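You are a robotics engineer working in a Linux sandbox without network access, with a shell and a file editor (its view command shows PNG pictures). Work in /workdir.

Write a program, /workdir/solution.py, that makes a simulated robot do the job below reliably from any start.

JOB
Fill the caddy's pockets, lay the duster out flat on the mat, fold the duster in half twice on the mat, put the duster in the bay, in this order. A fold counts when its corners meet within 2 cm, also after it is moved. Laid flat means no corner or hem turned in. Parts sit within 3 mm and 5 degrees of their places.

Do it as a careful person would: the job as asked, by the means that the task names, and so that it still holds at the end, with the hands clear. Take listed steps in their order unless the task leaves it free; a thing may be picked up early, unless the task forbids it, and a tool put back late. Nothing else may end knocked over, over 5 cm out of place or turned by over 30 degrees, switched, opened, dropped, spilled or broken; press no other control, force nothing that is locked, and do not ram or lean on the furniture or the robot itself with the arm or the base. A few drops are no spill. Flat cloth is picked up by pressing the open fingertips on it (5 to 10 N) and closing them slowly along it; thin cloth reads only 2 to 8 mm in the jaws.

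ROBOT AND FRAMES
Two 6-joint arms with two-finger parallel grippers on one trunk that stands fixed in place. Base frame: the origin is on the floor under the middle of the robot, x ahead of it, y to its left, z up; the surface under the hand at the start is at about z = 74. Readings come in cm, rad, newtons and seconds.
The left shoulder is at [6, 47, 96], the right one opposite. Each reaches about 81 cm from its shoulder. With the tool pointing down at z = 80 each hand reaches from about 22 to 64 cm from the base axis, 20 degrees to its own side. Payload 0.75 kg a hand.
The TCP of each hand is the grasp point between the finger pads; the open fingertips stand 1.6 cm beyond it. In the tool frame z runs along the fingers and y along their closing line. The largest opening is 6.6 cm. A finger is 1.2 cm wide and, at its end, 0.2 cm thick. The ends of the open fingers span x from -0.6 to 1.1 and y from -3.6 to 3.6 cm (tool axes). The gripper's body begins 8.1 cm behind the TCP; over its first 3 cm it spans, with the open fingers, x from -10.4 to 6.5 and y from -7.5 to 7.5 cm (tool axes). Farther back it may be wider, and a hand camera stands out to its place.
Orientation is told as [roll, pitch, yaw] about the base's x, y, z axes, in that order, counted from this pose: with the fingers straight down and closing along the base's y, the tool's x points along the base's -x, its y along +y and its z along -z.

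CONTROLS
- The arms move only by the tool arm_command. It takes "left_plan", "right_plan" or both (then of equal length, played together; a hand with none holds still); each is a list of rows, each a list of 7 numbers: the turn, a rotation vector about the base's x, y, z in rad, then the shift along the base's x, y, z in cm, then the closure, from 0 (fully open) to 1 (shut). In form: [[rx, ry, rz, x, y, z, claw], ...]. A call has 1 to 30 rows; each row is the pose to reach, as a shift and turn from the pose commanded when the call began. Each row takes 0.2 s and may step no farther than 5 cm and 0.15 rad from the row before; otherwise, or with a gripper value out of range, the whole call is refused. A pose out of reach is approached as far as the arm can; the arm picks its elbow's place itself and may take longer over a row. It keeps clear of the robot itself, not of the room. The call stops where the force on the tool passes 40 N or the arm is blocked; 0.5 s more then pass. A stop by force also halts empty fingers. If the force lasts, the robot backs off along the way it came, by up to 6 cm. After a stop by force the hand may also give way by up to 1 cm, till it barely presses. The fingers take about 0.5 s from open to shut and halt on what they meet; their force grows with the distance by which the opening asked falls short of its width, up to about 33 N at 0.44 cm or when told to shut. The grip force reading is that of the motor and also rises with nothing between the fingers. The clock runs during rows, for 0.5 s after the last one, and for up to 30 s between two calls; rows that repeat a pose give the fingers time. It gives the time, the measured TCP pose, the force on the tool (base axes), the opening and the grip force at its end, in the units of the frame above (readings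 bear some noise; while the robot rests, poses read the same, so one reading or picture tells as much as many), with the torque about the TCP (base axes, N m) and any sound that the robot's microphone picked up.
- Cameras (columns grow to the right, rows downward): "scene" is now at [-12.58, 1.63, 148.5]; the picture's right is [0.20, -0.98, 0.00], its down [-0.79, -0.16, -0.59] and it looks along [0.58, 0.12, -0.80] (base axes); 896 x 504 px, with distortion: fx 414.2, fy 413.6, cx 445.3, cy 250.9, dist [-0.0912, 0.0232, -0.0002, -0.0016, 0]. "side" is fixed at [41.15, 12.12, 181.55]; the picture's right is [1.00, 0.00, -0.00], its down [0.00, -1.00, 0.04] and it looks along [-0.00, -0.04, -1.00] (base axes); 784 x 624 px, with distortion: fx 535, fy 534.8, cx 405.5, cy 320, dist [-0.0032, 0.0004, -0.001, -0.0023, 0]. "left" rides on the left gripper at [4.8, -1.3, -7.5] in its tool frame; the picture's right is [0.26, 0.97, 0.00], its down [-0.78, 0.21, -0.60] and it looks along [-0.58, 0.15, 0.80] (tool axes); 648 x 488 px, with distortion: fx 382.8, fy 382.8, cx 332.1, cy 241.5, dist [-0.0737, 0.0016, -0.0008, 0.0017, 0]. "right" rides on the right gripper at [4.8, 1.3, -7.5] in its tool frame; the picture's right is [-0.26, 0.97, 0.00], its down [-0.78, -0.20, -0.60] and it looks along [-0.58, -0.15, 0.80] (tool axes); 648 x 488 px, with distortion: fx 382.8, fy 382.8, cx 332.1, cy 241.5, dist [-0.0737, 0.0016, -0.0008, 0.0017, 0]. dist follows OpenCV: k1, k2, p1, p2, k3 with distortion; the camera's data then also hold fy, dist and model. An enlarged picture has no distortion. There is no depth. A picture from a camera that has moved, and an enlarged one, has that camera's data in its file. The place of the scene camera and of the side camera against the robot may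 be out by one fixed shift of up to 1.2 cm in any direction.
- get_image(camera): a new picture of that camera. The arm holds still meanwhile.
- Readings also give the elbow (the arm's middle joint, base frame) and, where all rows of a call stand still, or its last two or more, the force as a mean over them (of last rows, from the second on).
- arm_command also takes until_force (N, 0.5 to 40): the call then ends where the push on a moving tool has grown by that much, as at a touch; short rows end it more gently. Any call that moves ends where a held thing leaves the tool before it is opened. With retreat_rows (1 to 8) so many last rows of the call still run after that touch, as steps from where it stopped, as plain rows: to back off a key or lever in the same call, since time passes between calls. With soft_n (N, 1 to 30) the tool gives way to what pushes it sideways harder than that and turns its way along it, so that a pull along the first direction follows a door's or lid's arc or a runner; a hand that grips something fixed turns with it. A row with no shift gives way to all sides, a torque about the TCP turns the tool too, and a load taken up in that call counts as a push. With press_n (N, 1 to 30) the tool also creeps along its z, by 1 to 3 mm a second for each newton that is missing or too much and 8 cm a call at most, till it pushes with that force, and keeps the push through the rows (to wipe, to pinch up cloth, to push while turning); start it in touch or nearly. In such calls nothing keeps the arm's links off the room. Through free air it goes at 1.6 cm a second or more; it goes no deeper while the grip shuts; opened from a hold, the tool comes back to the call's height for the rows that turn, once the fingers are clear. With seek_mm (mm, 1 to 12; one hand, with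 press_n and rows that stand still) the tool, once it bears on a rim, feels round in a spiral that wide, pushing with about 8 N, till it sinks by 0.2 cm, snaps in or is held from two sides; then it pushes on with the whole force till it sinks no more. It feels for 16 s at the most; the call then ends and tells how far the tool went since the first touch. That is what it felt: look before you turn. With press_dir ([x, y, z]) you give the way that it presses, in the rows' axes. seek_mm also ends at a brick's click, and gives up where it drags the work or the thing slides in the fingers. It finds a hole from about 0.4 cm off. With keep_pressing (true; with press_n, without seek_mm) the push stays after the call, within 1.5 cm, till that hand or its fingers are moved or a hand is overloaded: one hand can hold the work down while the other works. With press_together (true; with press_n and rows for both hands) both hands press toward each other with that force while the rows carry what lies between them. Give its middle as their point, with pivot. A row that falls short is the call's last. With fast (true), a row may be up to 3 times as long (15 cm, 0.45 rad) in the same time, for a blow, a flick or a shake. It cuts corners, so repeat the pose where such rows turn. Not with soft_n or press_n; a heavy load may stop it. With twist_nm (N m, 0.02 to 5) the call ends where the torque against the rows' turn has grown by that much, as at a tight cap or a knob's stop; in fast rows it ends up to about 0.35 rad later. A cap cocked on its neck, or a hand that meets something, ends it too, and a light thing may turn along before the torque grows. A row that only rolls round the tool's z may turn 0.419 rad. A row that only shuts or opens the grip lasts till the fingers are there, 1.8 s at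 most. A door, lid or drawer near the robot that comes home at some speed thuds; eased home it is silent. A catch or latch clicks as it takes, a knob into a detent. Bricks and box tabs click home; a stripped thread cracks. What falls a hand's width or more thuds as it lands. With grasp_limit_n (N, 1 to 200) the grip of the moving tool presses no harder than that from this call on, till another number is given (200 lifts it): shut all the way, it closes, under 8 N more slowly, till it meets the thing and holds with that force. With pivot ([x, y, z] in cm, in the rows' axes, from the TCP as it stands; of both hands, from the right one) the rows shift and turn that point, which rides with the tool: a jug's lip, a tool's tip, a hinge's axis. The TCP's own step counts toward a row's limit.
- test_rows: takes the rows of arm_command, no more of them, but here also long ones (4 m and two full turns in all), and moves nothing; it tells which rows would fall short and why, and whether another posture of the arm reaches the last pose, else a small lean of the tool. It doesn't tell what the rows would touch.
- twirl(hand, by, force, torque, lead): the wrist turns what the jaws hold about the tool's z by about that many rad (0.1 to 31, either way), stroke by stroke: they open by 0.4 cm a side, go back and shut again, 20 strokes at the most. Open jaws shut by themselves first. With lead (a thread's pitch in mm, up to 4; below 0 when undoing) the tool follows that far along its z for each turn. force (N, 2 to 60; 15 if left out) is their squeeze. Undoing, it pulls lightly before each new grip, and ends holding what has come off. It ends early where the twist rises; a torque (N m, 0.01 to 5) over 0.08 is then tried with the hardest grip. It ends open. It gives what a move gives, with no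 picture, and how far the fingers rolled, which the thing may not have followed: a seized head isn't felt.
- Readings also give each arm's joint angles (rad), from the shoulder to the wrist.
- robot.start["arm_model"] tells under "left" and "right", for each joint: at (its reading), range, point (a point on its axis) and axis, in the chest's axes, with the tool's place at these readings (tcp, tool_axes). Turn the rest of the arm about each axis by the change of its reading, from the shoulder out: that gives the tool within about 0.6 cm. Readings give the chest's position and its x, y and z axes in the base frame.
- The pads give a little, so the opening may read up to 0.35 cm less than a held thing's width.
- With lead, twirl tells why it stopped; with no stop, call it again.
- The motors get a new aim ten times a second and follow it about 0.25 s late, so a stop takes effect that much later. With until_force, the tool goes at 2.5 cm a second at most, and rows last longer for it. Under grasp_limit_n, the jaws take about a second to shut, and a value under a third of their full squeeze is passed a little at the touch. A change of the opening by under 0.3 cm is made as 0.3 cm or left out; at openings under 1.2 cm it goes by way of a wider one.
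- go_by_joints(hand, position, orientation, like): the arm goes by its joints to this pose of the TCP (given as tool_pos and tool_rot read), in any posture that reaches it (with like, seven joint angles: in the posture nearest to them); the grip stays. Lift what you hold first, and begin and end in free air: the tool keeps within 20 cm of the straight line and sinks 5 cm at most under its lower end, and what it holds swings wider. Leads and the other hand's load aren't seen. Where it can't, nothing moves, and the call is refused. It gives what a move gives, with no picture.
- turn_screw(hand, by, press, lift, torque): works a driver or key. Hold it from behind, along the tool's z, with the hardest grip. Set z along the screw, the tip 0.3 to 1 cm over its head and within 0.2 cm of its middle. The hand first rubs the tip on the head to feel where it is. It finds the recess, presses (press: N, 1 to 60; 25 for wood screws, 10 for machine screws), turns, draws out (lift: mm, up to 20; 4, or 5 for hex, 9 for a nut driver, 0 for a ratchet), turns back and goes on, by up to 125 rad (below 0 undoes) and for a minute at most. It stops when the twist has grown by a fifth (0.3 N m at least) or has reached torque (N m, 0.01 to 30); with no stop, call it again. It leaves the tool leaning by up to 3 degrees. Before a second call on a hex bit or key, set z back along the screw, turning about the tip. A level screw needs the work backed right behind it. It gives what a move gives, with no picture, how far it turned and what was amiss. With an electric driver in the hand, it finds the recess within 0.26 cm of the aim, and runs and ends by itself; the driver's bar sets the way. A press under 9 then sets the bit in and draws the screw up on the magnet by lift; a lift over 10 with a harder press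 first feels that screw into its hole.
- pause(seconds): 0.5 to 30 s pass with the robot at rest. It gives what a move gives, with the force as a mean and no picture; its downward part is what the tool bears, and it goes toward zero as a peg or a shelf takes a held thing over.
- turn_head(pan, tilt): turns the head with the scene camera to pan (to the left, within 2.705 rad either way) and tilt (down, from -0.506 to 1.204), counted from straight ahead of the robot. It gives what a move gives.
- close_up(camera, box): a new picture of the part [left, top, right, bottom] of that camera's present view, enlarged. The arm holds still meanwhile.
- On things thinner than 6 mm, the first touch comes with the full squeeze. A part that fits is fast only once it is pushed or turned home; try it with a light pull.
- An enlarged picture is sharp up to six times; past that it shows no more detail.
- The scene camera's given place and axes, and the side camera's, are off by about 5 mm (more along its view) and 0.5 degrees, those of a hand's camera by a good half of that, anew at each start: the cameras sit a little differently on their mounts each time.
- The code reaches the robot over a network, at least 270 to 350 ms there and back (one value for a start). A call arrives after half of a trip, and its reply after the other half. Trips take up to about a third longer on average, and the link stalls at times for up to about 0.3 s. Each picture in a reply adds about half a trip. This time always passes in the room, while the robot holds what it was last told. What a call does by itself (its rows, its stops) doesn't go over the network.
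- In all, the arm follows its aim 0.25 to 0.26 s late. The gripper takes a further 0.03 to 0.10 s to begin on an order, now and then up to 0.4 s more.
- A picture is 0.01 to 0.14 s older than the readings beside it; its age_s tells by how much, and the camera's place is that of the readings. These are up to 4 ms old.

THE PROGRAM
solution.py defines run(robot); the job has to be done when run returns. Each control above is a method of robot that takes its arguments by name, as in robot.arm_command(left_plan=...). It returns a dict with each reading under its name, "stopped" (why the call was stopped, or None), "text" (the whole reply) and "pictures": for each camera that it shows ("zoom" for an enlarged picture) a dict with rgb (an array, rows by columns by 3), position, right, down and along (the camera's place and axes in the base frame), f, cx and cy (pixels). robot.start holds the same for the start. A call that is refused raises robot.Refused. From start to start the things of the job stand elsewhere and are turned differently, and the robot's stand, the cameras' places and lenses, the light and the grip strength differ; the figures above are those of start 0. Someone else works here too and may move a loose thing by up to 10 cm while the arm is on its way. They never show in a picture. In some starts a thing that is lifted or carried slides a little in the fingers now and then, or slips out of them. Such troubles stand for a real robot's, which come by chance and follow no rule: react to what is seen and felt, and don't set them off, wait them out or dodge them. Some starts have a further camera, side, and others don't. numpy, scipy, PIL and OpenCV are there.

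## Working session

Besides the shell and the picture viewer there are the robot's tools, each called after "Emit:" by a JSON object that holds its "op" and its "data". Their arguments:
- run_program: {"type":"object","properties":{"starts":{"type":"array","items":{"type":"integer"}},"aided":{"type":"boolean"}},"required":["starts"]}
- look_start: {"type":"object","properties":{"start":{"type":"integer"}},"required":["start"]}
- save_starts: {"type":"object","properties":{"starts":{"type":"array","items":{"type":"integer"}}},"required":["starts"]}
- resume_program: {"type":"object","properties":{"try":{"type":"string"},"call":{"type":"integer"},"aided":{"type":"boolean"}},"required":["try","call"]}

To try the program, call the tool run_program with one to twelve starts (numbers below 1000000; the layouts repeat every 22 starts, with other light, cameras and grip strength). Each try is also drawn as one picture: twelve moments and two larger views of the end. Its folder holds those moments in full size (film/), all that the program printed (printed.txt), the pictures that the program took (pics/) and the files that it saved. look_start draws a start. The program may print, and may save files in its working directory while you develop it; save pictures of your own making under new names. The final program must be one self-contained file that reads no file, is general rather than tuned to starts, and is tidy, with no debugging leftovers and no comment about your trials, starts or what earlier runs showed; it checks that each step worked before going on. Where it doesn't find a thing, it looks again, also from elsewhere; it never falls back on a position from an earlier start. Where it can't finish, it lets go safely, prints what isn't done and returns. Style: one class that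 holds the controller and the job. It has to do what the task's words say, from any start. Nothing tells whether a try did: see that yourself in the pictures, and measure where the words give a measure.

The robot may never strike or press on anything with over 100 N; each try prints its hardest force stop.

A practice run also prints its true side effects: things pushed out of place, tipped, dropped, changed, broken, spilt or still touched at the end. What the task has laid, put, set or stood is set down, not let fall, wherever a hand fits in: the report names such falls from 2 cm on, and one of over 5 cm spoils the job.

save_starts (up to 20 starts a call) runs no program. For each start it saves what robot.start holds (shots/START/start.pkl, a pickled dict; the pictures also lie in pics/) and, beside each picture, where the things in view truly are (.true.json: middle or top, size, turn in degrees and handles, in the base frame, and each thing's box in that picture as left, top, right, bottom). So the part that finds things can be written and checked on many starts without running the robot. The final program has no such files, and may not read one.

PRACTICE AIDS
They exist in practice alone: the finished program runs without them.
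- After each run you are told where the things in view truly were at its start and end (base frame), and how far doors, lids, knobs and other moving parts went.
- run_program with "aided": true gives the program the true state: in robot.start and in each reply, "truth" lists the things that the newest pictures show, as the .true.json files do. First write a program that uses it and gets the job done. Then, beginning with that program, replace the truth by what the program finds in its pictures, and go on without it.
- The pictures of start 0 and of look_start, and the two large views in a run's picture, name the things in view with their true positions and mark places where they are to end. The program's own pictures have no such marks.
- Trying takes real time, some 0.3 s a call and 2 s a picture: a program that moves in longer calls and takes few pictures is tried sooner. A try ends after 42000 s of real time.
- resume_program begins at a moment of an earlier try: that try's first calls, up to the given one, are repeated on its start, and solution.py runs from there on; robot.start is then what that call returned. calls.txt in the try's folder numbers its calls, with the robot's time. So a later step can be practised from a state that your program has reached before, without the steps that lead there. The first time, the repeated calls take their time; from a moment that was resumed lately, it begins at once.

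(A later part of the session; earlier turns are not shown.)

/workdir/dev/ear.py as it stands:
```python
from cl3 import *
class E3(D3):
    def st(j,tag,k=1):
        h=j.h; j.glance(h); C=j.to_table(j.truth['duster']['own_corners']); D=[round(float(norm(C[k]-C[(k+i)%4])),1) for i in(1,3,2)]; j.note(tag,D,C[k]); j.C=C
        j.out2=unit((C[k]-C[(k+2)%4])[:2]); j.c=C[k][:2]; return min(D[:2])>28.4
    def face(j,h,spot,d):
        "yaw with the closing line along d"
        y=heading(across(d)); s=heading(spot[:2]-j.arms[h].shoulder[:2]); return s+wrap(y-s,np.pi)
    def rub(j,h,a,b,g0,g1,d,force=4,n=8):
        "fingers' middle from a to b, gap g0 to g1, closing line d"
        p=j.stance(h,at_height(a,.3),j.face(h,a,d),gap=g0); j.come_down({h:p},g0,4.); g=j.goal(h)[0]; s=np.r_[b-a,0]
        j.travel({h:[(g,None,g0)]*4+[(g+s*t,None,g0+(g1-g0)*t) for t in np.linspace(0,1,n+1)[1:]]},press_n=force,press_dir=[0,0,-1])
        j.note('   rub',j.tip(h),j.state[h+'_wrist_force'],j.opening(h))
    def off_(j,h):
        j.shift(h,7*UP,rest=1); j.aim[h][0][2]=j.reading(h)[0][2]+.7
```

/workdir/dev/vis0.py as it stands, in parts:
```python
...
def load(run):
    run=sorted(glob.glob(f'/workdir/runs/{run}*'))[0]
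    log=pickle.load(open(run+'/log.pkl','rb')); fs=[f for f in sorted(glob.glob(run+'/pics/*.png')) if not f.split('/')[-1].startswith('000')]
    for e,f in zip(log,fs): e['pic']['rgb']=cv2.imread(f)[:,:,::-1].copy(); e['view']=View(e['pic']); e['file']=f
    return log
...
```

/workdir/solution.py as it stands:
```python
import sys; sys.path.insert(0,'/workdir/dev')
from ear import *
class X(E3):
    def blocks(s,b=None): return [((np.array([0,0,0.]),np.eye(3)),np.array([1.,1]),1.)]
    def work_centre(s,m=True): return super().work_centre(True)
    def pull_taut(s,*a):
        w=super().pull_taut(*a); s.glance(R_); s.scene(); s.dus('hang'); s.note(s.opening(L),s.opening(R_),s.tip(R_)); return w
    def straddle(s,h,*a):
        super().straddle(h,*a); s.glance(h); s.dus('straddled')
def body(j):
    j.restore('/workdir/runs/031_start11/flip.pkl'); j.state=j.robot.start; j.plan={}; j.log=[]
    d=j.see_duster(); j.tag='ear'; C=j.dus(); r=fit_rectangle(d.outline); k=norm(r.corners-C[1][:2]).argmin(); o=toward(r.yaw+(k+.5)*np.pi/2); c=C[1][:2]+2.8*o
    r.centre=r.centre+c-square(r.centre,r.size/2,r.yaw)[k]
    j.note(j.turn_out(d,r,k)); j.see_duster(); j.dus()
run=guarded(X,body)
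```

```bash
cd /workdir; cat src/a_geom.py
```

```text
"""Fill the service caddy, then lay the duster flat, fold it twice and stow it in the bay.

Lengths are in cm and angles in rad. All places are told in a table frame: the base frame as the
scene camera sees it once that camera has been levelled on the cutting mat. Each arm is calibrated
into the same frame from its hand camera's pictures of the mat.
"""
from collections import Counter
from functools import lru_cache, partial
from itertools import chain, permutations, product
from operator import attrgetter, itemgetter
from types import SimpleNamespace as Bag

import cv2
import numpy as np
from scipy import ndimage
from scipy.optimize import least_squares
from scipy.spatial.distance import cdist
from scipy.spatial.transform import Rotation

LEFT, RIGHT = "left", "right"
SIDE = {LEFT: 1.0, RIGHT: -1.0}
UP = np.array([0.0, 0.0, 1.0])
TABLE = 74.0
DOWNWARD = np.diag([-1.0, 1.0, -1.0])
FULL_GAP = 6.59
TIP = np.array([0.3, 0.0, 1.65])
HAND_CAMERA = np.array([4.8, 0.0, -7.5])
ROW_TIME = 0.2
MAT_HALF, MAT_CELL = 18.5, 37.0 / 8.5


# ---------------------------------------------------------------- geometry

def turn(vector):
    return cv2.Rodrigues(np.asarray(vector, float))[0]


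def turn_of(matrix):
    return Rotation.from_matrix(matrix).as_rotvec()


def about_y(angle):
    c, s = np.cos(angle), np.sin(angle)
    return np.array([[c, 0, s], [0, 1, 0], [-s, 0, c]])


def about_z(angle):
    c, s = np.cos(angle), np.sin(angle)
    return np.array([[c, -s, 0], [s, c, 0], [0, 0, 1]])


def wrap(angle, period=2 * np.pi):
    return (angle + period / 2) % period - period / 2


def norm(vectors):
    return np.linalg.norm(vectors, axis=-1)


def unit(vectors):
    vectors = np.asarray(vectors, float)
    return vectors / np.maximum(norm(vectors), 1e-9)[..., None]


def heading(vector):
    return float(np.arctan2(vector[1], vector[0]))


def toward(angle):
    return np.array([np.cos(angle), np.sin(angle)])


def across(vectors):
    """The plane vectors turned a quarter to the left."""
    vectors = np.asarray(vectors, float)
    return np.stack([-vectors[..., 1], vectors[..., 0]], -1)


def at_height(points, height):
    """The plane points raised to this height over the table."""
    points = np.asarray(points, float)[..., :2]
    return np.concatenate([points, np.broadcast_to(TABLE + height, points.shape[:-1])[..., None]], -1)


def square(centre, half, yaw=0.0):
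    """Corners of a rectangle, counter-clockwise from the one at +x, +y."""
    return np.asarray(centre)[:2] + (np.array([[1, 1], [-1, 1], [-1, -1], [1, -1]]) * half) @ about_z(yaw)[:2, :2].T


def tool_axes(yaw, lean=0.0):
    """A tool that faces yaw, closes level and across it, and leans its fingers forward."""
    return about_z(yaw) @ about_y(np.pi - lean)


# ---------------------------------------------------------------- kinematics

def arm_shape(model, chest, side):
    """Link lengths of an arm, with room for the errors that the calibration finds."""
    point, tcp = np.array(model["point"]), np.array(model["tcp"])
    upper = point[3] - point[1]
    slope = np.arctan2(upper[:2] @ toward(-side * model["at"][0]), upper[2])
    return Bag(side=side, shoulder=point[1] + chest, upper=norm(upper), crank=slope - model["at"][1],
               fore=norm(point[5] - point[3]), hand=norm(tcp - point[5]),
               limits=np.delete(np.array(model["range"]), 2, 0), errors=np.zeros(15))


def forward(arm, q):
    swing, elbow = about_z(-arm.side * q[0]), q[1] + q[2]
    axes = swing @ about_y(elbow) @ about_z(-arm.side * q[3]) @ about_y(q[4]) @ about_z(-arm.side * q[5])
    wrist = (arm.upper * about_y(q[1] + arm.crank) + arm.fore * about_y(elbow))[:, 2]
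    return arm.shoulder + swing @ wrist + arm.hand * axes[:, 2], axes


def inverse(arm, place, axes, spare=1e-3):
    """Joint angles with the elbow up and the wrist bent down; a stretched arm if out of reach."""
    wrist = place - arm.hand * axes[:, 2] - arm.shoulder
    span = min(norm(wrist), arm.upper + arm.fore - spare)
    slope = np.arctan2(norm(wrist[:2]), wrist[2])
    up = np.arccos(np.clip((arm.upper ** 2 + span ** 2 - arm.fore ** 2) / (2 * arm.upper * span), -1, 1))
    down = np.arccos(np.clip((arm.fore ** 2 + span ** 2 - arm.upper ** 2) / (2 * arm.fore * span), -1, 1))
    rest = (about_z(heading(wrist)) @ about_y(slope + down)).T @ axes
    return np.array([-arm.side * heading(wrist), slope - up - arm.crank, up + down + arm.crank,
                     -arm.side * np.arctan2(rest[1, 2], rest[0, 2]), np.arccos(np.clip(rest[2, 2], -1, 1)),
                     -arm.side * np.arctan2(rest[2, 1], -rest[2, 0])])


def true_pose(arm, place, axes, errors=None):
    """Where the tool really is when the motors read this pose."""
    errors = arm.errors if errors is None else errors
    place, axes = forward(arm, inverse(arm, place, axes) + errors[:6])
    return place + errors[6:9], axes


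def motor_pose(arm, place, axes):
    """What the motors must read for the tool to be really at this pose, or as near as the arm reaches."""
    q = inverse(arm, place - arm.errors[6:9], axes, 0.9) - arm.errors[:6]
    return forward(arm, np.clip(q, arm.limits[:, 0] + 0.03, arm.limits[:, 1] - 0.03))


def reaches(arm, place, axes, spare=1.2):
    """Whether the arm takes this pose clear of its limits and of a straight wrist."""
    place = place - arm.errors[6:9]
    if norm(place - arm.hand * axes[:, 2] - arm.shoulder) > arm.upper + arm.fore - spare:
        return False
    q = inverse(arm, place, axes) - arm.errors[:6]
    inside = np.all(q > arm.limits[:, 0] + 0.12) and np.all(q < arm.limits[:, 1] - [0.12, 0.06, 0.12, 0.12, 0.12, 0.12])
    return bool(inside and q[4] > 0.25 and abs(q[3]) < 1.9)


def rows_between(arms, starts, ends, stride, twist, least):
    """Even steps from one (place, axes, gap) of each hand to another, none longer than given.

    The tools go straight, and turn the way that their joints can follow.
    """
    angles = {hand: [inverse(arms[hand], *pose[:2]) for pose in (starts[hand], ends[hand])] for hand in starts}

    def between(hand, part):
        (place, _, gap), (q, end_q) = starts[hand], angles[hand]
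        return (place + part * (ends[hand][0] - place), forward(arms[hand], q + part * (end_q - q))[1],
                gap + part * (ends[hand][2] - gap))

    count = least
    for hand in starts:
        axes = [between(hand, part)[1] for part in np.linspace(0, 1, 7)]
        swing = 6 * max(norm(turn_of(after @ before.T)) for before, after in zip(axes, axes[1:]))
        count = max(count, norm(ends[hand][0] - starts[hand][0]) / stride, swing / twist)
    count = int(np.ceil(count - 1e-6))
    return [{hand: between(hand, part) for hand in starts} for part in np.arange(1, count + 1) / count]


def run_up(arm, place, axes):
    """Waypoints down to a pose that leave each joint running one fixed way, so that its friction repeats."""
    q = inverse(arm, place, axes)
    rise = inverse(arm, place + 1.5 * UP, axes) - q
    return [forward(arm, q + np.where(rise > -1e-3, 1, -1) * np.maximum(np.abs(rise), 0.022)), (), (place, axes)]


@lru_cache(None)
def hull_of(gap):
    """Points on the gripper's outside in the tool frame; the first eight are the finger ends."""
    points = []
    for z in (1.65, 0.8, *np.arange(0.0, -7.1, -1.0)):
        half, thick = min(0.6 + 0.27 * (1.7 - z), 2.4), min(0.25 + 0.52 * (1.7 - z), 4.0)
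        points += [[0.3 + x, side * (gap / 2 + y), z] for x in np.linspace(-half, half, 2 if z > 0 else 4)
                   for side in (-1, 1) for y in np.linspace(0, thick, 2 if z > -2 else 3)]
    blocks = [((-2, -0.5, 1, 2.5), np.linspace(-7.5, 7.5, 11), (-8, -11)),
              ((3.7, 5.1, 6.5), np.linspace(-2.7, 2.7, 5), (-5.6, -7.1, -8.6)),
              (np.linspace(-12, -3.5, 7), np.linspace(-3, 3, 5), (-8, -11.5, -15)),
              ((-4, 0, 4), (-4, 0, 4), (-15, -20, -23))]
    return np.array(points + [[x, y, z] for xs, ys, zs in blocks for x in xs for y in ys for z in zs], float)


def body(place, axes, gap):
    return place + hull_of(gap) @ axes.T


def tip_offset(axes):
    """From the TCP to the point midway between the fingertips' lowest edges."""
    return axes @ (TIP + [0.6 * np.clip(-axes[2, 0] / 0.2, -1, 1), 0, 0])


def tip_pose(spot, axes):
    return spot - tip_offset(axes), axes


# ---------------------------------------------------------------- cameras

def view_of(picture):
    u, _, vt = np.linalg.svd(np.stack([picture["right"], picture["down"], picture["along"]], 1))
    return Bag(rgb=picture["rgb"], axes=u @ vt, place=np.array(picture["position"], float),
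               focal=np.array([picture["f"], picture.get("fy", picture["f"])], float),
               centre=np.array([picture["cx"], picture["cy"]], float),
               dist=np.array(picture.get("dist", np.zeros(5)), float), maps={})


def posed(view, place, axes):
    return Bag(**{**vars(view), "place": place, "axes": axes})


def nudged(view, change, pivot):
    """The view turned by change[:3] about the pivot, then shifted by change[3:]."""
    rotation = turn(change[:3])
    return posed(view, pivot + rotation @ (view.place - pivot) + change[3:], rotation @ view.axes)


def project(view, points):
    local = (np.asarray(points, float) - view.place) @ view.axes
    x, y = np.moveaxis(local[..., :2] / np.maximum(local[..., 2:], 1e-3), -1, 0)
    k1, k2, p1, p2, k3 = view.dist
    r2 = np.minimum(x * x + y * y, 2.5)
    gain = 1 + r2 * (k1 + r2 * (k2 + r2 * k3))
    bent = [x * gain + 2 * p1 * x * y + p2 * (r2 + 2 * x * x), y * gain + p1 * (r2 + 2 * y * y) + 2 * p2 * x * y]
    return np.stack(bent, -1) * view.focal + view.centre


def rays(view, pixels):
    plain = (np.asarray(pixels, float) - view.centre) / view.focal
    if view.dist.any() and plain.size:
        plain = cv2.undistortPoints(plain.reshape(-1, 1, 2), np.eye(3), view.dist).reshape(plain.shape)
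    return np.concatenate([plain, np.ones(plain.shape[:-1] + (1,))], -1) @ view.axes.T


def on_level(view, pixels, height=0.0):
    """Where the pixels' rays meet the level plane at this height over the table."""
    ray = rays(view, pixels)
    return view.place + ray * ((TABLE + height - view.place[2]) / np.minimum(ray[..., 2], -0.02))[..., None]


def in_picture(view, pixels, margin=3):
    size = np.array(view.rgb.shape[1::-1])
    return np.all((pixels > margin) & (pixels < size - 1 - margin), -1)


def sample(image, pixels, outside=np.nan):
    flat = np.asarray(pixels, np.float32).reshape(-1, 2)
    grid = np.concatenate([flat, np.zeros((1000 - len(flat) % 1000, 2), np.float32)]).reshape(-1, 1000, 2)
    values = cv2.remap(image.astype(np.float32, copy=False), grid, None, cv2.INTER_LINEAR,
                       borderMode=cv2.BORDER_CONSTANT, borderValue=(outside,) * 4)
    return values.reshape((-1,) + image.shape[2:])[:len(flat)].reshape(np.shape(pixels)[:-1] + image.shape[2:])


def colours(view):
    """Smoothed, white-balanced colour, hue (degrees), saturation and value of a view, and its plainest masks."""
    if not view.maps:
        smooth = cv2.GaussianBlur(view.rgb.astype(np.float32), (0, 0), 0.8)
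        sparse = smooth[::6, ::6].reshape(-1, 3)
        greys = sparse[(np.ptp(sparse, axis=1) < 0.2 * sparse.max(1)) & (sparse.max(1) > 70)]
        if len(greys) > 200:
            smooth /= np.median(greys / greys.mean(1, keepdims=True), 0)
        hue, sat, val = cv2.split(cv2.cvtColor(smooth, cv2.COLOR_RGB2HSV))
        view.maps.update(smooth=smooth, hue=hue, sat=sat, val=val,
                         green=(hue > 115) & (hue < 180) & (sat > 0.3) & (val > 35),
                         pale=(sat < 0.2) & (val > 95))
    return Bag(**view.maps)


def peak_offsets(score, steps, least, weight=1.0):
    """For each row of scores, the place of its best peak between the steps, and whether it has one."""
    score = np.nan_to_num(score)
    peaks = (score == ndimage.maximum_filter1d(score, 3, 1)) & (score > least)
    rating = (score * weight * peaks)[:, 1:-1]
    best = rating.argmax(1) + 1
    before, top, after = (score[np.arange(len(best)), best + k] for k in (-1, 0, 1))
    shift = 0.5 * (before - after) / np.minimum(before - 2 * top + after, -1e-6)
    return steps[best] + np.clip(shift, -1, 1) * (steps[1] - steps[0]), rating.max(1) > 0


def profiles(view, image, points, tangents, steps):
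    """Cuts through the image across model edges: their pixels, normals (to the left) and values."""
    pixels = project(view, points)
    along = unit(project(view, points + 0.05 * tangents) - pixels)
    normals = -across(along)
    cuts = pixels[:, None] + steps[None, :, None] * normals[:, None]
    return pixels, normals, np.mean([sample(image, cuts + k * along[:, None]) for k in (-1.5, 0, 1.5)], 0)


def misfit(view, match):
    return np.sum((project(view, match.points) - match.pixels) * match.normals, -1)


# ---------------------------------------------------------------- the mat

def mat_lines(mat):
    """Points on the mat's grid lines and on its rim, their tangents, and which lie on the grid."""
    run = np.arange(-17.0, 17.1, 0.85)
    free = run[np.abs(wrap(run, MAT_CELL)) > 0.4]
    lines = [(k * MAT_CELL, free, side) for k in range(-4, 5) for side in (0, 1)]
    lines += [(MAT_HALF, run, side) for side in range(4)]
    points, tangents, grid = [], [], []
    for offset, stops, side in lines:
        out = toward(mat.yaw + side * np.pi / 2)
        points.append(at_height(mat.centre + offset * out - stops[:, None] * across(out), 0.0))
        tangents.append(np.tile(np.r_[-across(out), 0], (len(stops), 1)))
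        grid.append(np.full(len(stops), offset < MAT_HALF))
    return np.vstack(points), np.vstack(tangents), np.concatenate(grid)


def match_mat(view, mat, reach):
    points, tangents, grid = mat_lines(mat)
    seen = in_picture(view, project(view, points)) & ((points - view.place) @ view.axes[:, 2] > 3)
    maps, steps = colours(view), np.arange(-reach - 3, reach + 3.1, 0.5)
    pixels, normals, cut = profiles(view, np.dstack([maps.smooth[..., 0], maps.green]),
                                    points[seen], tangents[seen], steps)
    red, green = cut[..., 0], cut[..., 1]
    inner, middle, outer = red[:, :-12], red[:, 6:-6], red[:, 12:]
    line = (middle - (inner + outer) / 2) * (middle > np.maximum(inner, outer)) * (green[:, 12:] > 0.9)
    rim = (red[:, 8:-4] - red[:, 4:-8]) / 4 * (green[:, 12:] < 0.1)
    offsets, good = peak_offsets(np.where(grid[seen, None], line, rim) * (green[:, :-12] > 0.9), steps[6:-6], 3.5)
    return Bag(points=points[seen][good], normals=normals[good],
               pixels=(pixels + offsets[:, None] * normals)[good])


def mat_votes(view, stride):
    """Sparse pixels that show mat (+1) or bare table (-1)."""
    maps = colours(view)
    green = cv2.morphologyEx(maps.green.astype(np.uint8), cv2.MORPH_OPEN, np.ones((5, 5), np.uint8))
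    votes = (green * 1.0 - maps.pale)[::stride, ::stride]
    rows, columns = np.nonzero(votes)
    return np.stack([columns, rows], -1) * float(stride), votes[rows, columns]


def mat_overlap(spots, votes, centre, yaw, softness):
    local = (spots[:, :2] - centre) @ about_z(yaw)[:2, :2]
    wrong = np.minimum((MAT_HALF - np.abs(local).max(1)) * votes, 0)
    return np.sqrt(np.log1p((wrong / softness) ** 2))


def find_mat(view):
    """The mat's centre and yaw as this view shows them, or None."""
    pixels, votes = mat_votes(view, 3)
    spots = on_level(view, pixels)
    near = norm(spots[:, :2]) < 110
    if np.sum(votes[near] > 0) < 150:
        return None
    guess = np.r_[np.median(spots[near & (votes > 0), :2], 0), 0.0]
    near &= norm(spots[:, :2] - guess[:2]) < 36
    fits = []
    for guess[2] in (-0.5, 0.0, 0.5):
        fit = least_squares(lambda a: mat_overlap(spots[near], votes[near], a[:2], a[2], 2.0), guess)
        fits.append(least_squares(lambda a: mat_overlap(spots[near], votes[near], a[:2], a[2], 0.4), fit.x))
    best = min(fits, key=lambda fit: fit.cost).x
    return Bag(centre=best[:2], yaw=wrap(best[2], np.pi / 2))


def align_to_mat(view, mat, pivot, rough):
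    """The view moved till it agrees with the mat, with the edge matches that bear it out, or None."""
    if rough:
        pixels, votes = mat_votes(view, 8)
        change = np.zeros(6)
        for softness in (1.0, 0.3):
            change = least_squares(lambda a: np.r_[
                mat_overlap(on_level(nudged(view, a, pivot), pixels), votes, mat.centre, mat.yaw, softness),
                a[:3] / 0.03, a[3:] / 0.2], change, max_nfev=25).x
        view = nudged(view, change, pivot)
    for reach in (13, 6, 3):
        match = match_mat(view, mat, reach)
        if len(match.points) < 80:
            return None
        fit = least_squares(lambda a: np.r_[misfit(nudged(view, a, pivot), match), 3 * a[:3], 0.1 * a[3:]],
                            np.zeros(6), loss="cauchy", f_scale=reach / 6)
        view = nudged(view, fit.x, pivot)
    good = np.abs(misfit(view, match)) < 0.7
    if good.mean() < 0.7 or good.sum() < 80:
        return None
    return view, Bag(**{key: value[good] for key, value in vars(match).items()})


def hand_view(arm, shot, errors=None):
    """A hand camera's picture with the place that the camera really had."""
    errors = arm.errors if errors is None else errors
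    place, axes = true_pose(arm, *shot.reading, errors)
    mount = shot.reading[1].T @ (shot.view.place - shot.reading[0]) + errors[9:12]
    return posed(shot.view, place + axes @ mount, axes @ turn(errors[12:]) @ shot.reading[1].T @ shot.view.axes)
```

```bash
cd /workdir; cat dev/cl2.py | sed -n 1,200p
```

```text
from cl import *
def about_x(a):
    c,s=np.cos(a),np.sin(a); return np.array([[1,0,0],[0,c,-s],[0,s,c]])
class Cl2(Cl):
    def hp(s,h,xy,z,yaw,lean=0.,tilt=(0,0)):
        "carry pose; tilt = way the fingers point, as a plane vector in rad"
        t=at_height(xy,float(z)); out=unit((t-s.arms[h].shoulder)[:2])
        for a in np.arange(0,1.3,.03):
            v=np.array(tilt)+a*out; R=turn([v[1],-v[0],0])@tool_axes(yaw,lean)
            if reaches(s.arms[h],t-R@TIPV,R): return t-R@TIPV,R
        s.note('  NOREACH hp',h,t,yaw); R=tool_axes(yaw,lean); return t-R@TIPV,R
    def go(s,pts,speed=14,**k):
        return s.travel({h:[s.hp(h,*p) for p in P] for h,P in pts.items()},speed=speed,**k)
    def touch(s,T,press):
        s.travel({h:[(s.goal(h)[0]+(p-s.pose(h)[0])-press*UP,R@s.pose(h)[1].T@s.goal(h)[1])] for h,(p,R) in T.items()},speed=5,rest=1)
    def nip(s,spots,gap=4.5,press=.6,least=0.,z=0.15):
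        T={h:s.tp(h,xy,z,yaw,least) for h,(xy,yaw) in spots.items()}
        s.travel({h:[(np.r_[s.goal(h)[0][:2],max(s.goal(h)[0][2],p[2]+7)],None),(p+7*UP,R,gap),(p+1.2*UP,R)] for h,(p,R) in T.items()},rest=1)
        s.touch(T,press)
        for h in T: s.note('  down',h[0],'err',s.pose(h)[0]-T[h][0],np.degrees(T[h][1].T@turn_of(s.pose(h)[1]@T[h][1].T)),'F',s.state[h+'_wrist_force'])
        g0={h:s.goal(h)[0] for h in T}
        s.travel({h:[(None,None,g) for g in np.arange(gap-1,1.9,-1)]+[(None,None,1.4),(g0[h]+1.0*UP,None),(None,None),(None,None,0.)] for h in T})
        s.show('  nip',*T)
        s.travel({h:[(s.goal(h)[0]+1.5*UP,None)] for h in T},speed=8,rest=1); s.show('  lift',*T)
        for k in range(3):
            W=[h for h in T if s.state[h+'_grasp_force']<14]
            if not W: break
            s.travel({h:[(g0[h]+1.0*UP,None),(None,None),(None,None,1.3),(None,None,0.),(s.goal(h)[0],None)] for h in W},rest=1); s.show('  again',*W)
    def resync(s):
        s.call('pause',seconds=.5)
        for h in SIDE: s.aim[h]=s.reading(h); s.gap[h]=s.opening(h)
    def unnip(s,hs,gap=4.5,press=.6,out=None):
        T={h:(s.pose(h)[0]+(74.15-s.tip(h)[2])*UP,s.pose(h)[1]) for h in hs}
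        s.touch(T,press)
        s.travel({h:[(s.goal(h)[0]+(out[h] if out else 0),None,gap)] for h in hs},rows=4,rest=1)
        s.show('  unnip',*hs)
        s.travel({h:[(s.goal(h)[0]+8*UP,None)] for h in hs})
    def away(s,*hs):
        s.travel({h:[(np.r_[s.goal(h)[0][:2],max(s.goal(h)[0][2],86)],None),s.hp(h,[30,SIDE[h]*36],20,-SIDE[h]*.6)] for h in hs},speed=22)
    def look(s,tag,c=None,r=22):
        c=s.mat.centre if c is None else c
        s.scene(box(c,r)); C=s.dus(tag); D=norm(C[:,None]-C[None]); s.note('   pair',[round(float(D[i,k]),1) for i,k in((0,1),(1,2),(2,3),(3,0),(0,2),(1,3))]); return C

def edge_spots(j,C,il,ir,side=1.8,deep=2.9):
    e=unit((C[il]-C[ir])[:2]); n=across(e); cen=C.mean(0)
    n=n*np.sign(n@(cen-C[il])[:2]); a=heading(e)
    return {L:(C[il][:2]-side*e+deep*n,wrap(a+np.pi)),R_:(C[ir][:2]+side*e+deep*n,a)}
YY={L:-np.pi/2,R_:np.pi/2}
def toward_pass(j,w,x0,cy):
    j.go({h:[(j.tip(h),12,YY[h],.3),([x0+24,cy+SIDE[h]*w/2],27,YY[h],.3)] for h in SIDE},rest=2); j.show('up',L,R_)
    j.go({h:[([x0+x,cy+SIDE[h]*w/2],z,YY[h],.3) for x,z in((26,25),(19,21.5),(3,3.5),(0,1.))] for h in SIDE})
    j.unnip((L,R_),out={h:np.array([-2.3,0,0]) for h in SIDE}); j.away(L,R_)
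def trial(j,h,xy,yaw,gap=4.5,press=.6,roll=0.,slide=(0,0),step=1.,z=.25,lift=5,tag='',back=True):
    "roll: lowers the finger on the left of the facing way when negative"
    p,R=j.hp(h,xy,z,yaw,0.,roll*across(toward(yaw))); slide=np.r_[slide,0]
    j.travel({h:[(np.r_[j.goal(h)[0][:2],max(j.goal(h)[0][2],p[2]+6)],None),(p+5*UP,R,gap),(p+1.2*UP,R)]},rest=1)
    j.touch({h:(p,R)},press); F=j.state[h+'_wrist_force'][2]; g0=j.goal(h)[0]; t0=j.tip(h)
    gs=list(np.arange(gap-step,1.7,-step))+[1.4]
    j.travel({h:[(g0+slide*(gap-g)/gap,None,g) for g in gs]+[(g0+slide,None,.55),(None,None,0.)]})
    o=j.opening(h); t1=j.tip(h); j.move(h,g0+slide+lift*UP,speed=8,rest=1); j.glance(h)
    j.note(f'{tag} F {F} z {t0[2]-74:.2f} at',t0[:2],'moved',(t1-t0)[:2],f'o {o} lifted o {j.opening(h)} g',j.state[h+'_grasp_force'],j.truth['duster']['own_corners'])
    if back:
        j.move(h,g0+slide,speed=8); j.travel({h:[(g0,None,gap)]},rows=2); j.shift(h,5*UP)
def soft(j,spots,gap=5.5,force=5,step=.45,least=0.,z=.3,roll=0.,slide=(0,0)):
    T={h:j.tp(h,xy,z,yaw,least) if not roll else j.hp(h,xy,z,yaw,0.,roll*across(toward(yaw))) for h,(xy,yaw) in spots.items()}; slide=np.r_[slide,0]
    j.travel({h:[(np.r_[j.goal(h)[0][:2],max(j.goal(h)[0][2],p[2]+7)],None),(p+6*UP,R,gap),(p+1.5*UP,R)] for h,(p,R) in T.items()},rest=1)
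    j.touch(T,-.6); j.touch(T,0.)
    for h in T: j.note('  down',h[0],'err',j.pose(h)[0]-T[h][0],np.degrees(T[h][1].T@turn_of(j.pose(h)[1]@T[h][1].T)),'F',j.state[h+'_wrist_force'])
    gs=list(np.arange(gap-step,1.6,-step))+[1.3]
    j.travel({h:[(None,None,gap)]*4+[(j.goal(h)[0]+slide*(gap-g)/gap,None,g) for g in gs]+[(j.goal(h)[0]+slide,None,.55),(None,None,0.)] for h in T},press_n=force,press_dir=[0,0,-1])
    j.show('  soft',*T); j.note('  tips',*[j.tip(h) for h in T]); return j.state['text']
def firm(j,*hs):
    g0={h:j.goal(h)[0] for h in hs}
    j.travel({h:[(g0[h]+2.2*UP,None)] for h in hs},speed=8,rest=1); j.show('  lift',*hs)
    for k in range(3):
        W=[h for h in hs if j.state[h+'_grasp_force']<12]
        if not W: break
        j.travel({h:[(g0[h]+.7*UP,None),(None,None),(None,None,1.3),(None,None,0.),(j.goal(h)[0],None)] for h in W},rest=1); j.show('  again',*W)
def level(j,pts):
    "go and make up for the sag"
    T={h:j.hp(h,*p) for h,p in pts.items()}
    j.travel({h:[t] for h,t in T.items()},speed=14,rest=2)
    return {h:T[h][0][2]-j.pose(h)[0][2] for h in T}
def lay_pass(j,w,xf,cy,H=24.2):
    j.go({h:[(j.tip(h),10,YY[h],.3),([xf-8,cy+SIDE[h]*w/2],H+4,YY[h],.3)] for h in SIDE})
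    dz=level(j,{h:([xf+3.5,cy+SIDE[h]*w/2],H+3.,YY[h],.3) for h in SIDE}); j.show('up',L,R_); j.note('dz',dz)
    j.go({h:[([xf+x,cy+SIDE[h]*w/2],z+dz[h],YY[h],.3) for x,z in((-1,H-.5),(-H+1.5,3.),(-H-.5,1.))] for h in SIDE})
    j.unnip((L,R_),press=.3,out={h:np.array([-2.6,0,0]) for h in SIDE}); j.away(L,R_)
def fold1(j,C,cy,xe):
    cen=C.mean(0)[:2]; Cl=C[np.argsort(-C[:,1])]
    ml,mr=Cl[:2,:2].mean(0),Cl[2:,:2].mean(0); e=unit(ml-mr); a=heading(e)
    soft(j,{L:(ml-2.2*e,wrap(a+np.pi)),R_:(mr+2.2*e,a)},gap=4.5,force=4,step=.7,least=.3); firm(j,L,R_); w=norm(ml-mr)-4.4+.8; cx=(ml+mr)[0]/2
    j.go({h:[([cx+x,cy+SIDE[h]*w/2],z,YY[h],.3) for x,z in ((0,5),(0,11))] for h in SIDE},speed=10)
    dz=level(j,{h:([xe+16,cy+SIDE[h]*w/2],15.5,YY[h],.3) for h in SIDE}); j.look('tent')
    j.go({h:[([xe+x,cy+SIDE[h]*w/2],z+dz[h],YY[h],.3) for x,z in((12,12),(2,3),(0,1))] for h in SIDE},speed=10)
    j.travel({h:[(j.goal(h)[0],None,2.),(j.goal(h)[0]+[-3,0,.5],None,3.),(j.goal(h)[0]+[-4,0,7.],None,3.)] for h in SIDE},speed=8)
    j.away(L,R_)
def scoop(j,h,edge,inward,gap=4.5,outside=.8,roll=.07,press=.5,pics=False):
    yaw=j.face(h,edge,heading(across(inward))); xy=edge+(gap/2-outside)*inward; slide=np.r_[inward*gap/2,0]
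    p,R=j.hp(h,xy,.25,yaw,0.,roll*inward)
    j.travel({h:[(np.r_[j.goal(h)[0][:2],max(j.goal(h)[0][2],p[2]+6)],None),(p+6*UP,R,gap),(p+1.5*UP,R)]},rest=1)
    j.touch({h:(p,R)},-.6); j.touch({h:(p,R)},press); F=j.state[h+'_wrist_force'][2]; g0=j.goal(h)[0]; t0=j.tip(h)
    if pics: j.glance(h)
    gs=list(np.arange(gap-.75,1.7,-.75))+[1.4]; rows=[(g0+slide*(gap-g)/gap,None,g) for g in gs]+[(g0+slide,None,.55),(None,None,0.)]
    if pics: j.travel({h:rows[:2]}); j.glance(h); rows=rows[2:]
    j.travel({h:rows}); j.note(f'  scoop F {F} z {t0[2]-74:.2f} at',t0[:2],'moved',(j.tip(h)-t0)[:2],'o',j.opening(h)); firm(j,h)
    if pics: j.glance(h)
    return yaw
def feather(j,h,xy,yaw,gap=6.,step=.4,over=.04,relax=.3):
    p,R=j.tp(h,xy,.15,yaw); T={h:(p,R)}
    j.travel({h:[(np.r_[j.goal(h)[0][:2],max(j.goal(h)[0][2],p[2]+7)],None),(p+6*UP,R,gap),(p+1.5*UP,R)]},rest=1)
    j.touch(T,-.7); j.touch(T,.5); zc=j.tip(h)[2]; F=j.state[h+'_wrist_force'][2]; log=[]
    for k in range(12):
        j.shift(h,relax*UP,speed=3); log.append((round(j.tip(h)[2]-zc,2),j.state[h+'_wrist_force'][2]))
        if j.tip(h)[2]>zc+.3: break
    for k in range(14):
        j.shift(h,-.15*UP,speed=3); log.append((round(j.tip(h)[2]-zc,2),j.state[h+'_wrist_force'][2]))
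        if j.tip(h)[2]<zc+over: break
    j.note('  feather zc %.2f F'%(zc-74),F,' '.join('%.2f/%.1f'%l for l in log))
    j.travel({h:[(None,None,g) for g in list(np.arange(gap-step,1.6,-step))+[1.3,.55,0.]]}); j.show('  shut',h)
def mfold2(j,h,c,e,a,H=15.5):
    j.go({h:[(c+y*e,z,a) for y,z in ((0,5),(0,11))]},speed=10); dz=level(j,{h:(c+3*e,H,a)})[h]; j.look('tent2'); j.show('up',h)
    j.go({h:[(c+y*e,z+dz,a) for y,z in((-1,12),(-10,3.5),(-12,1.2))]},speed=10); e3=np.r_[e,0]
    j.travel({h:[(j.goal(h)[0],None,2.5),(j.goal(h)[0]-3*e3+.5*UP,None,3.5),(j.goal(h)[0]-4*e3+7*UP,None)]},speed=8)
    j.away(h); C=j.look('fold2'); j.save(); return C
def straddle(j,h,xy,yaw,gap,z,clear=3.5):
    p,R=j.tp(h,xy,z,yaw); T={h:(p,R)}
    j.travel({h:[(None,None,gap),(j.goal(h)[0]+(74+clear-j.tip(h)[2])*UP,None),(p+(clear-z)*UP,R),(p+1.2*UP,R)]},speed=8,rest=1)
    j.touch(T,-.5); j.touch(T,0); j.note('  straddle',j.tip(h),j.state[h+'_wrist_force'])
    j.travel({h:[(None,None,g) for g in list(np.arange(gap-.6,1.6,-.6))+[1.3,.55,0.]]}); j.show('  shut',h)
```

```bash
cd /workdir; sed -n 1,140p src/c_parts.py; grep -n "^def " src/c_parts.py; cat shots/13/*scene*.true.json | head -c 2500; ls shots/13
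```

```text
# ---------------------------------------------------------------- the caddy and its parts

# Hue and its tolerance, then the ranges of saturation and of value.
PAINTS = {"red": (0, 10, 0.45, 1, 40, 255), "orange": (21, 10, 0.5, 1, 50, 255), "yellow": (46, 10, 0.5, 1, 50, 255),
          "green": (128, 13, 0.3, 1, 25, 255), "blue": (215, 16, 0.3, 1, 40, 255), "purple": (270, 22, 0.25, 1, 15, 255),
          "ring": (220, 20, 0.14, 1, 40, 255), "white": (0, 180, 0, 0.22, 85, 255), "steel": (0, 180, 0, 0.35, 8, 255), "black": (0, 180, 0, 1, 0, 70)}
CADDY_HALF, CADDY_WALL, CADDY_HEIGHT = np.array([16.77, 10.63]), 0.3, 2.4
DIVIDER, FLOOR, RIM, RIM_WIDTH = -2.9, 0.4, 2.0, 0.38
# The turns and shifts that a fit may make.
RESTING, LEVEL, GRIPPED, SLID, LOOSE = np.array([[0, 0, 1, 1, 1, 0], [0, 0, 1, 1, 1, 1], [0, 0, 0, 1, 1, 1],
                                                 [0, 1, 0, 1, 1, 1], [1, 1, 1, 1, 1, 1]])
QUALITY = attrgetter("quality")


def perimeter(half, step):
    """Points round a circle of one half width or a rectangle of two, counter-clockwise."""
    if len(half) == 1:
        return half[0] * toward(np.linspace(0, 2 * np.pi, 40, endpoint=False)).T
    corners = square([0, 0], half)
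    return np.vstack([np.linspace(a, b, int(norm(b - a) / step), endpoint=False)
                      for a, b in zip(corners, np.roll(corners, -1, 0))])


def make_part(name, half, pocket, grip, key, *levels):
    """An upright body as a mesh. Levels are (height, half width, paint from there on), from the foot up."""
    levels = [(0, 0, levels[0][2]), *levels, (levels[-1][0], 0, None)]
    rings, paints = [], []
    for low, high in zip(levels, levels[1:]):
        count = int(np.ceil(norm(np.subtract(high[:2], low[:2])) / 0.3))
        rings += list(np.linspace(low[:2], high[:2], count, endpoint=False))
        paints += [PAINTS[low[2]]] * count
    rings, section = np.array(rings + [levels[-1][:2]]), perimeter(half, 0.3) / half[0]
    grid = np.dstack([rings[:, 1, None, None] * section, np.tile(rings[:, :1], len(section))])
    ahead = np.roll(grid, -1, 1)
    normals = unit(np.cross(ahead[1:] - grid[:-1], grid[1:] - ahead[:-1]))
    faces = np.arange(normals.size // 3).reshape(normals.shape[:2])
    half = np.array(half)
    part = Bag(name=name, half=half, foot=half * levels[1][1] / half[0], height=rings[-1, 0], pocket=np.array(pocket),
               grip=grip, widths=2 * half * rings[rings[:, 0] > grip, 1].max() / half[0], key=PAINTS[key],
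               rings=rings, normals=normals.reshape(-1, 3), paints=np.repeat(paints, len(section), 0) * 1.0,
               middles=(grid[1:] + grid[:-1] + ahead[1:] + ahead[:-1]).reshape(-1, 3) / 4)
    starts, ends = (np.vstack([a.reshape(-1, 3), b.reshape(-1, 3)]) for a, b in ((grid[1:-1], grid[:-1]), (ahead[1:-1], grid[1:])))
    part.sides = np.stack([np.r_[faces[1:].ravel(), np.roll(faces, 1, 1).ravel()], np.r_[faces[:-1].ravel(), faces.ravel()]], 1)
    part.points, part.tangents = (starts + ends) / 2, unit(ends - starts)
    left, right = part.sides.T
    part.convex = np.sum(np.cross(part.normals[left], part.normals[right]) * part.tangents, 1) > 1e-3
    part.painted = np.any(part.paints[left] != part.paints[right], 1)
    part.creased = np.sum(part.normals[left] * part.normals[right], 1) < 0.5
    return part


def make_box(name, half, height, pocket, grip, paint):
    return make_part(name, half, pocket, grip, paint, (0, half[0], paint), (height, half[0], paint))


# In the leaflet's order, each with its pocket in the caddy's frame and the height of the fingertips on it.
PARTS = [
    make_part("screw pot", [2.15], [-12.85, -7.4], 2.1, "red",
              (0, 2.05, "white"), (2.9, 2.05, "red"), (2.9, 2.15, "red"), (4.08, 2.15, "red")),
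    make_part("push switch", [1.25], [-12.85, -2.4], 2.2, "ring",
              (0, 1.04, "steel"), (3.0, 1.04, "steel"), (3.0, 1.25, "steel"), (3.36, 1.25, "steel"),
              (3.36, 0.85, "ring"), (3.5, 0.85, "ring"), (3.5, 0.64, "steel"), (3.6, 0.64, "steel")),
    make_box("lock relay", [1.15, 1.45], 3.8, [-12.85, 2.1], 2.0, "orange"),
    make_box("fuse case", [1.6, 2.3], 3.6, [-12.85, 7.4], 2.0, "green"),
    make_part("torch", [1.35], [-6.3, -6.8], 4.6, "purple", (0, 1.35, "purple"), (2.1, 1.35, "purple"),
              (2.7, 1.1, "purple"), (7.3, 1.1, "purple"), (7.45, 0.6, "black"), (7.6, 0.58, "black")),
    make_box("line tester", [1.3, 2.1], 6.8, [-6.3, 0.0], 4.2, "yellow"),
    make_part("lens cleaner", [1.6], [-6.3, 6.8], 4.4, "blue", (0, 1.6, "blue"), (2.3, 1.6, "white"), (5.2, 1.6, "blue"),
              (6.55, 1.6, "blue"), (7.4, 0.9, "white"), (9.6, 0.9, "white"))]


def has_paint(rgb, paint):
    flat = np.nan_to_num(rgb, nan=-1).astype(np.float32).reshape(-1, 1, 3)
    hue, sat, val = np.moveaxis(cv2.cvtColor(flat, cv2.COLOR_RGB2HSV).reshape(rgb.shape), -1, 0)
    middle, spread, least_sat, most_sat, least_val, most_val = np.moveaxis(paint, -1, 0)
    return ((np.abs(wrap(hue - middle, 360)) <= spread) & (sat >= least_sat) & (sat <= most_sat)
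            & (val >= least_val) & (val <= most_val))


def placed(pose, points):
    return pose[0] + np.asarray(points) @ pose[1].T


def within(pose, points):
    return (np.asarray(points) - pose[0]) @ pose[1]


def joined(first, second):
    return placed(first, second[0]), first[1] @ second[1]


def undone(pose):
    return -pose[0] @ pose[1], pose[1].T


def block_distance(points, half, height):
    """How far points lie outside an upright cylinder or box that stands on the origin."""
    flat = norm(points[..., :2])[..., None] if len(half) == 1 else np.abs(points[..., :2])
    out = np.concatenate([flat - half, np.abs(points[..., 2:] - height / 2) - height / 2], -1)
    return norm(np.maximum(out, 0)) + np.minimum(out.max(-1), 0)


def is_hidden(part, points, eye):
    """Which points, in the part's frame, the part itself hides from the eye."""
    steps = points + np.arange(0.4, 6, 0.4)[:, None, None] * unit(eye - points)
    scale = np.interp(steps[..., 2], *part.rings[part.rings[:, 0] > 0].T) / part.half[0]
    flat = norm(steps[..., :2])[..., None] if len(part.half) == 1 else np.abs(steps[..., :2])
    return np.any(np.all(flat < scale[..., None] * part.half - 0.1, -1) & (np.abs(steps[..., 2] / part.height - 0.5) < 0.48), 0)


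def match_part(view, part, sunk, pose, reach):
    """Edges in the picture, with the right paint beside them, near those that the part would show."""
    eye = within(pose, view.place)
    facing = np.sum(part.normals * unit(eye - part.middles), 1)[part.sides]
    front = facing > 0
    shown = np.where(front.all(1), part.painted | part.creased, front.any(1) & part.convex) & (part.points[:, 2] >= sunk)
    shown[shown] = ~is_hidden(part, part.points[shown], eye)
    count = int(shown.sum())
    shown[shown] = in_picture(view, project(view, placed(pose, part.points[shown])))
    if shown.sum() < 10:
        return None
    steps = np.arange(-int(reach) - 2.0, int(reach) + 2.1)
    pixels, normals, cut = profiles(view, colours(view).smooth, placed(pose, part.points[shown]),
                                    part.tangents[shown] @ pose[1].T, steps)
    contrast = norm(cut[:, 3:-1] - cut[:, 1:-3]) / (norm(cut[:, 2:-2]) + 60)
    paints, facing = part.paints[part.sides[shown]], facing[shown]
    paints[..., 2] *= np.clip(2 * facing, 0.35, 1)
    telling = (facing > 0.25) | (facing == facing.max(1, keepdims=True))
    weight = np.exp(-(steps[2:-2] / reach) ** 2)
    for side, beside in enumerate((cut[:, 4:], cut[:, :-4])):
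        own, other = (has_paint(beside, paints[:, k, None]) for k in (side, 1 - side))
        weight = weight * np.where(telling[:, side, None], own, 1 - 0.7 * other * (facing[:, side, None] < 0))
    offsets, good = peak_offsets(contrast, steps[2:-2], 0.04, weight)
    return Bag(points=part.points[shown][good], normals=normals[good], pixels=(pixels + offsets[:, None] * normals)[good],
               count=count)


def match_caddy(view, pose, reach):
17:def perimeter(half, step):
26:def make_part(name, half, pocket, grip, key, *levels):
54:def make_box(name, half, height, pocket, grip, paint):
74:def has_paint(rgb, paint):
82:def placed(pose, points):
86:def within(pose, points):
90:def joined(first, second):
94:def undone(pose):
98:def block_distance(points, half, height):
105:def is_hidden(part, points, eye):
113:def match_part(view, part, sunk, pose, reach):
140:def match_caddy(view, pose, reach):
160:def fit_pose(view, matcher, pose, middle, reach, free, frame):
187:def paint_share(view, part, pose):
199:def fit_part(view, part, pose, reach, free=RESTING, frame=np.eye(3), sunk=0.0):
208:def fit_caddy(view, pose, reach, free=RESTING):
212:def preferring(plain, other):
217:def shows_blank_top(view, part, pose):
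225:def find_caddy(view, mat):
241:def attitudes(part, fallen):
256:def find_part(view, part, mat, fallen):
279:def spins(part, freely=False):
285:def drawn_back(pose):
290:def grips(part):
298:def caddy_blocks(pose):
307:def clearance(points, blocks):
317:def mismatch(part, pose, wanted):
pics
start.pklcat: 'shots/13/*scene*.true.json': No such file or directory
```

```bash
cd /workdir; ls runs | tail -50; ls runs/019_start13; cat runs/019_start13/log.txt | cut -c1-260 | tail -30
```

```text
023_start14
023_start16
023_start7
023_start9
024_start0
024_start10
024_start14
024_start3
024_start7
024_start9
025_start0
026_start0
026_start10
026_start16
026_start3
026_start7
026_start9
027_start1
027_start10
027_start3
027_start5
027_start7
027_start9
028_start11
029_start11
030_start11
031_start11
032_start11
033_start11
034_start11
035_start11
036_start11
037_start11
038_start11
039_start0
039_start1
039_start10
039_start11
039_start13
039_start14
039_start16
039_start19
039_start3
039_start5
039_start7
039_start9
040_start11
041_start11
042_start11
043_start11
a.pkl
b.pkl
c.pkl
calls.txt
film
film.png
log.pkl
log.txt
pics
printed.txt
solution.py
[135|p0|t389|r20] spare lock relay r: p=[ 45.25 -34.17  77.11] e=[-0.21 -0.02  0.26] F=[0.5, 0.3, 6.6] o=2.21 g=27.8
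[141|p0|t408|r63] pocket line tester r: p=[ 42.75 -41.44  79.89] e=[-0.09 -0.05  0.44] F=[-0.1, -0.7, 8.6] o=2.52 g=28.0
[145|p0|t420|r88] saved state
[149|p0|t429|r120]   scoop F 14.0 z 0.13 at [ 40.76 -20.62] moved [0.67 2.03] o 0.84
[150|p0|t430|r130]   lift r: p=[ 41.03 -18.65  76.66] e=[-0.37 -0.51 -0.79] F=[2.4, 1.0, -1.0] o=0.62 g=15.6
[150|p0|t430|r130] yaw 0.13056609479962766
[150|p0|t430|r130] saved state
[150|p0|t430|r130] bay [ 50.33 -57.84]
[151|p1|t430|r134] duster scooped [[48.5, -6.4, 74.2], [48.0, -7.3, 74.1], [48.8, -6.1, 74.5], [48.2, -5.8, 74.4]] open 0.23 top 77.3
[151|p1|t430|r134]    pair [1.0, 1.5, 0.7, 0.7, 0.5, 1.5]
[153|p2|t435|r172] duster drag [[58.3, -32.4, 74.2], [57.8, -33.1, 74.1], [58.7, -32.3, 74.3], [58.1, -32.0, 74.3]] open 0.19 top 82.3
[153|p2|t435|r172]    pair [0.9, 1.2, 0.7, 0.5, 0.4, 1.2]
[155|p3|t437|r195] duster rim [[57.8, -43.2, 74.1], [57.4, -43.6, 74.1], [58.4, -43.1, 75.0], [57.7, -42.7, 74.7]] open 0.21 top 82.3
[155|p3|t437|r195]    pair [0.6, 1.4, 0.9, 0.8, 1.1, 1.1]
[157|p4|t440|r223] duster down [[58.4, -52.5, 74.6], [58.0, -52.8, 74.5], [58.9, -52.8, 75.0], [58.5, -52.5, 75.0]] open 0.23 top 78.2
[157|p4|t440|r223]    pair [0.5, 1.0, 0.5, 0.4, 0.7, 0.8]
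[157|p4|t440|r223] saved state
[160|p5|t446|r248] duster bay [[58.4, -52.5, 74.6], [58.0, -52.8, 74.5], [58.9, -52.7, 75.0], [58.5, -52.4, 74.9]] open 0.26 top 76.3
[160|p5|t446|r248]    pair [0.5, 1.0, 0.5, 0.3, 0.7, 0.8]
```

```bash
cd /workdir; cat runs/019_start13/solution.py | tail -32; sed -n 275,325p src/c_parts.py; python3 - <<'E'
import json,glob
f=glob.glob('/workdir/shots/13/pics/*scene*.true.json')[0]
d=json.load(open(f))
for t in (d if isinstance(d,list) else d.get('things',d)):
    if t['name'] in('bay','service caddy','duster','mat','leaflet'): print(t)
E
```

```text
import sys; sys.path.insert(0,'/workdir/dev')
from cl2 import *
def body(j):
    j.restore('/workdir/runs/017_start13/state132.pkl'); j.resync(); h=R_
    for name,to in (('spare lock relay',[30,-23]),('pocket line tester',[32,-76])):
        t=j.truth[name]; p=j.to_table(t['centre']); yaw=j.face(h,p[:2],np.radians(t['yaw'])); z=max(1.2,2*(p[2]-74)-3.)
        j.carry({h:[(j.tip(h),18,yaw),(p,18,yaw),(p,z,yaw)]},rest=1); j.move(h,gap=0.,rest=2); j.show(name,h)
        j.carry({h:[(p,18,yaw),(to,18,yaw),(to,z+.5,yaw)]},rest=1); j.move(h,gap=6.5,rest=2); j.shift(h,14*UP)
    j.away(h); j.save('a.pkl')
    edge=np.array([41.17,-22.01]); inward=unit([-.13,.99])
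    yaw=scoop(j,h,edge,inward,gap=4.5,outside=.8,roll=.11); j.note('yaw',yaw); j.save('b.pkl')
    t=j.tip(h)[:2]; bay=j.to_table(j.truth['bay']['top'])[:2]; j.note('bay',bay)
    j.look('scooped',t+5*inward,14)
    j.go({h:[(t+[2,-3],4,yaw),([bay[0],t[1]-12],6,0.1),(bay+[0,17],7,0.)]},speed=10); j.look('drag',bay+[0,22],16)
    j.go({h:[(bay+[0,5],7,0.)]},speed=10); j.look('rim',bay+[0,8],16)
    j.go({h:[(bay+[0,-2],5,0.),(bay+[0,-6.],2.,0.)]},speed=8); j.look('down',bay,16); j.save('c.pkl')
    j.travel({h:[(j.goal(h)[0],None,2.5),(j.goal(h)[0]+[0,-1.,.3],None,3.5),(j.goal(h)[0]+[0,-1.5,7],None)]},speed=6)
    j.park(h); j.look('bay',bay,15)
run=guarded(Cl2,body)
                best = max(best, fit, key=QUALITY)
    return best


def spins(part, freely=False):
    """Turns about the part's own axis: those that leave it looking the same, or, freely, any."""
    count = 24 if freely or len(part.half) == 1 else 2
    return [(np.zeros(3), about_z(2 * np.pi * k / count)) for k in range(count)]


def drawn_back(pose):
    """The shift along the fingers that takes a tool from a grip to above all parts."""
    return (TABLE + 12.5 - pose[0][2]) / min(pose[1][2, 2], -0.3) * pose[1][:, 2]


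def grips(part):
    """Poses of the tool in the part's frame, each with the width that it closes on."""
    for yaw, width in zip((np.pi / 2, 0.0), part.widths):
        for lean in np.arange(-13, 14) * np.pi / 24:
            axes = tool_axes(yaw, lean)
            yield ((part.grip + 0.75) * UP - axes @ (TIP - 0.75 * UP), axes), width


def caddy_blocks(pose):
    """The caddy's floor, walls and pockets as blocks (pose, half widths, height)."""
    (deep, wide), thin = CADDY_HALF, CADDY_WALL / 2
    blocks = [([0, 0], CADDY_HALF, FLOOR)] + [(part.pocket, part.foot + RIM_WIDTH, RIM) for part in PARTS]
    blocks += [([x, 0], [thin, wide], CADDY_HEIGHT) for x in (thin - deep, DIVIDER, deep - thin)]
    blocks += [([0, y], [deep, thin], CADDY_HEIGHT) for y in (thin - wide, wide - thin)]
    return [((placed(pose, [*spot, 0]), pose[1]), np.array(half), height) for spot, half, height in blocks]


def clearance(points, blocks):
    """The least distance of the points from the blocks, counted up to 4."""
    middle, least = points.mean(0), 4.0
    spread = norm(points - middle).max()
    for pose, half, height in blocks:
        if block_distance(within(pose, middle), half, height) < spread + least:
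            least = min(least, block_distance(within(pose, points), half, height).min())
    return least


def mismatch(part, pose, wanted):
    """How far the part's foot is from where it is wanted, and by what angle it is turned."""
    tilt = np.arccos(np.clip(pose[1][:, 2] @ wanted[1][:, 2], -1, 1))
    yaw = abs(wrap(heading(wanted[1].T @ pose[1][:, 0]), np.pi)) if len(part.half) > 1 else 0.0
    return float(norm(pose[0] - wanted[0])), float(max(tilt, yaw))
{'name': 'duster', 'centre': [50.4, 15.9, 75.9], 'corners': [[47.5, 27.0, 74.8], [42.3, 5.1, 75.5], [52.6, 5.9, 74.2], [52.8, 27.0, 74.5]], 'top_z': 79.4, 'own_corners': [[53.9, 23.5, 74.1], [53.9, 15.9, 74.1], [42.9, 4.3, 74.1], [55.6, 15.5, 74.6]], 'lies_open': 0.24, 'box': [224, 298, 329, 347]}
{'name': 'mat', 'top': [44.6, -11.0, 74.0], 'size': [37.0, 37.0], 'yaw': -90.0}
{'name': 'bay', 'top': [50.6, -57.5, 74.4], 'size': [20.4, 18.8], 'yaw': -90.0}
{'name': 'service caddy', 'centre': [43.8, -57.5, 75.2], 'size': [21.4, 33.6, 2.4], 'yaw': -90.0, 'tilt': 0, 'foot_top_z': [74.0, 76.4], 'box': [469, 205, 591, 305]}
```

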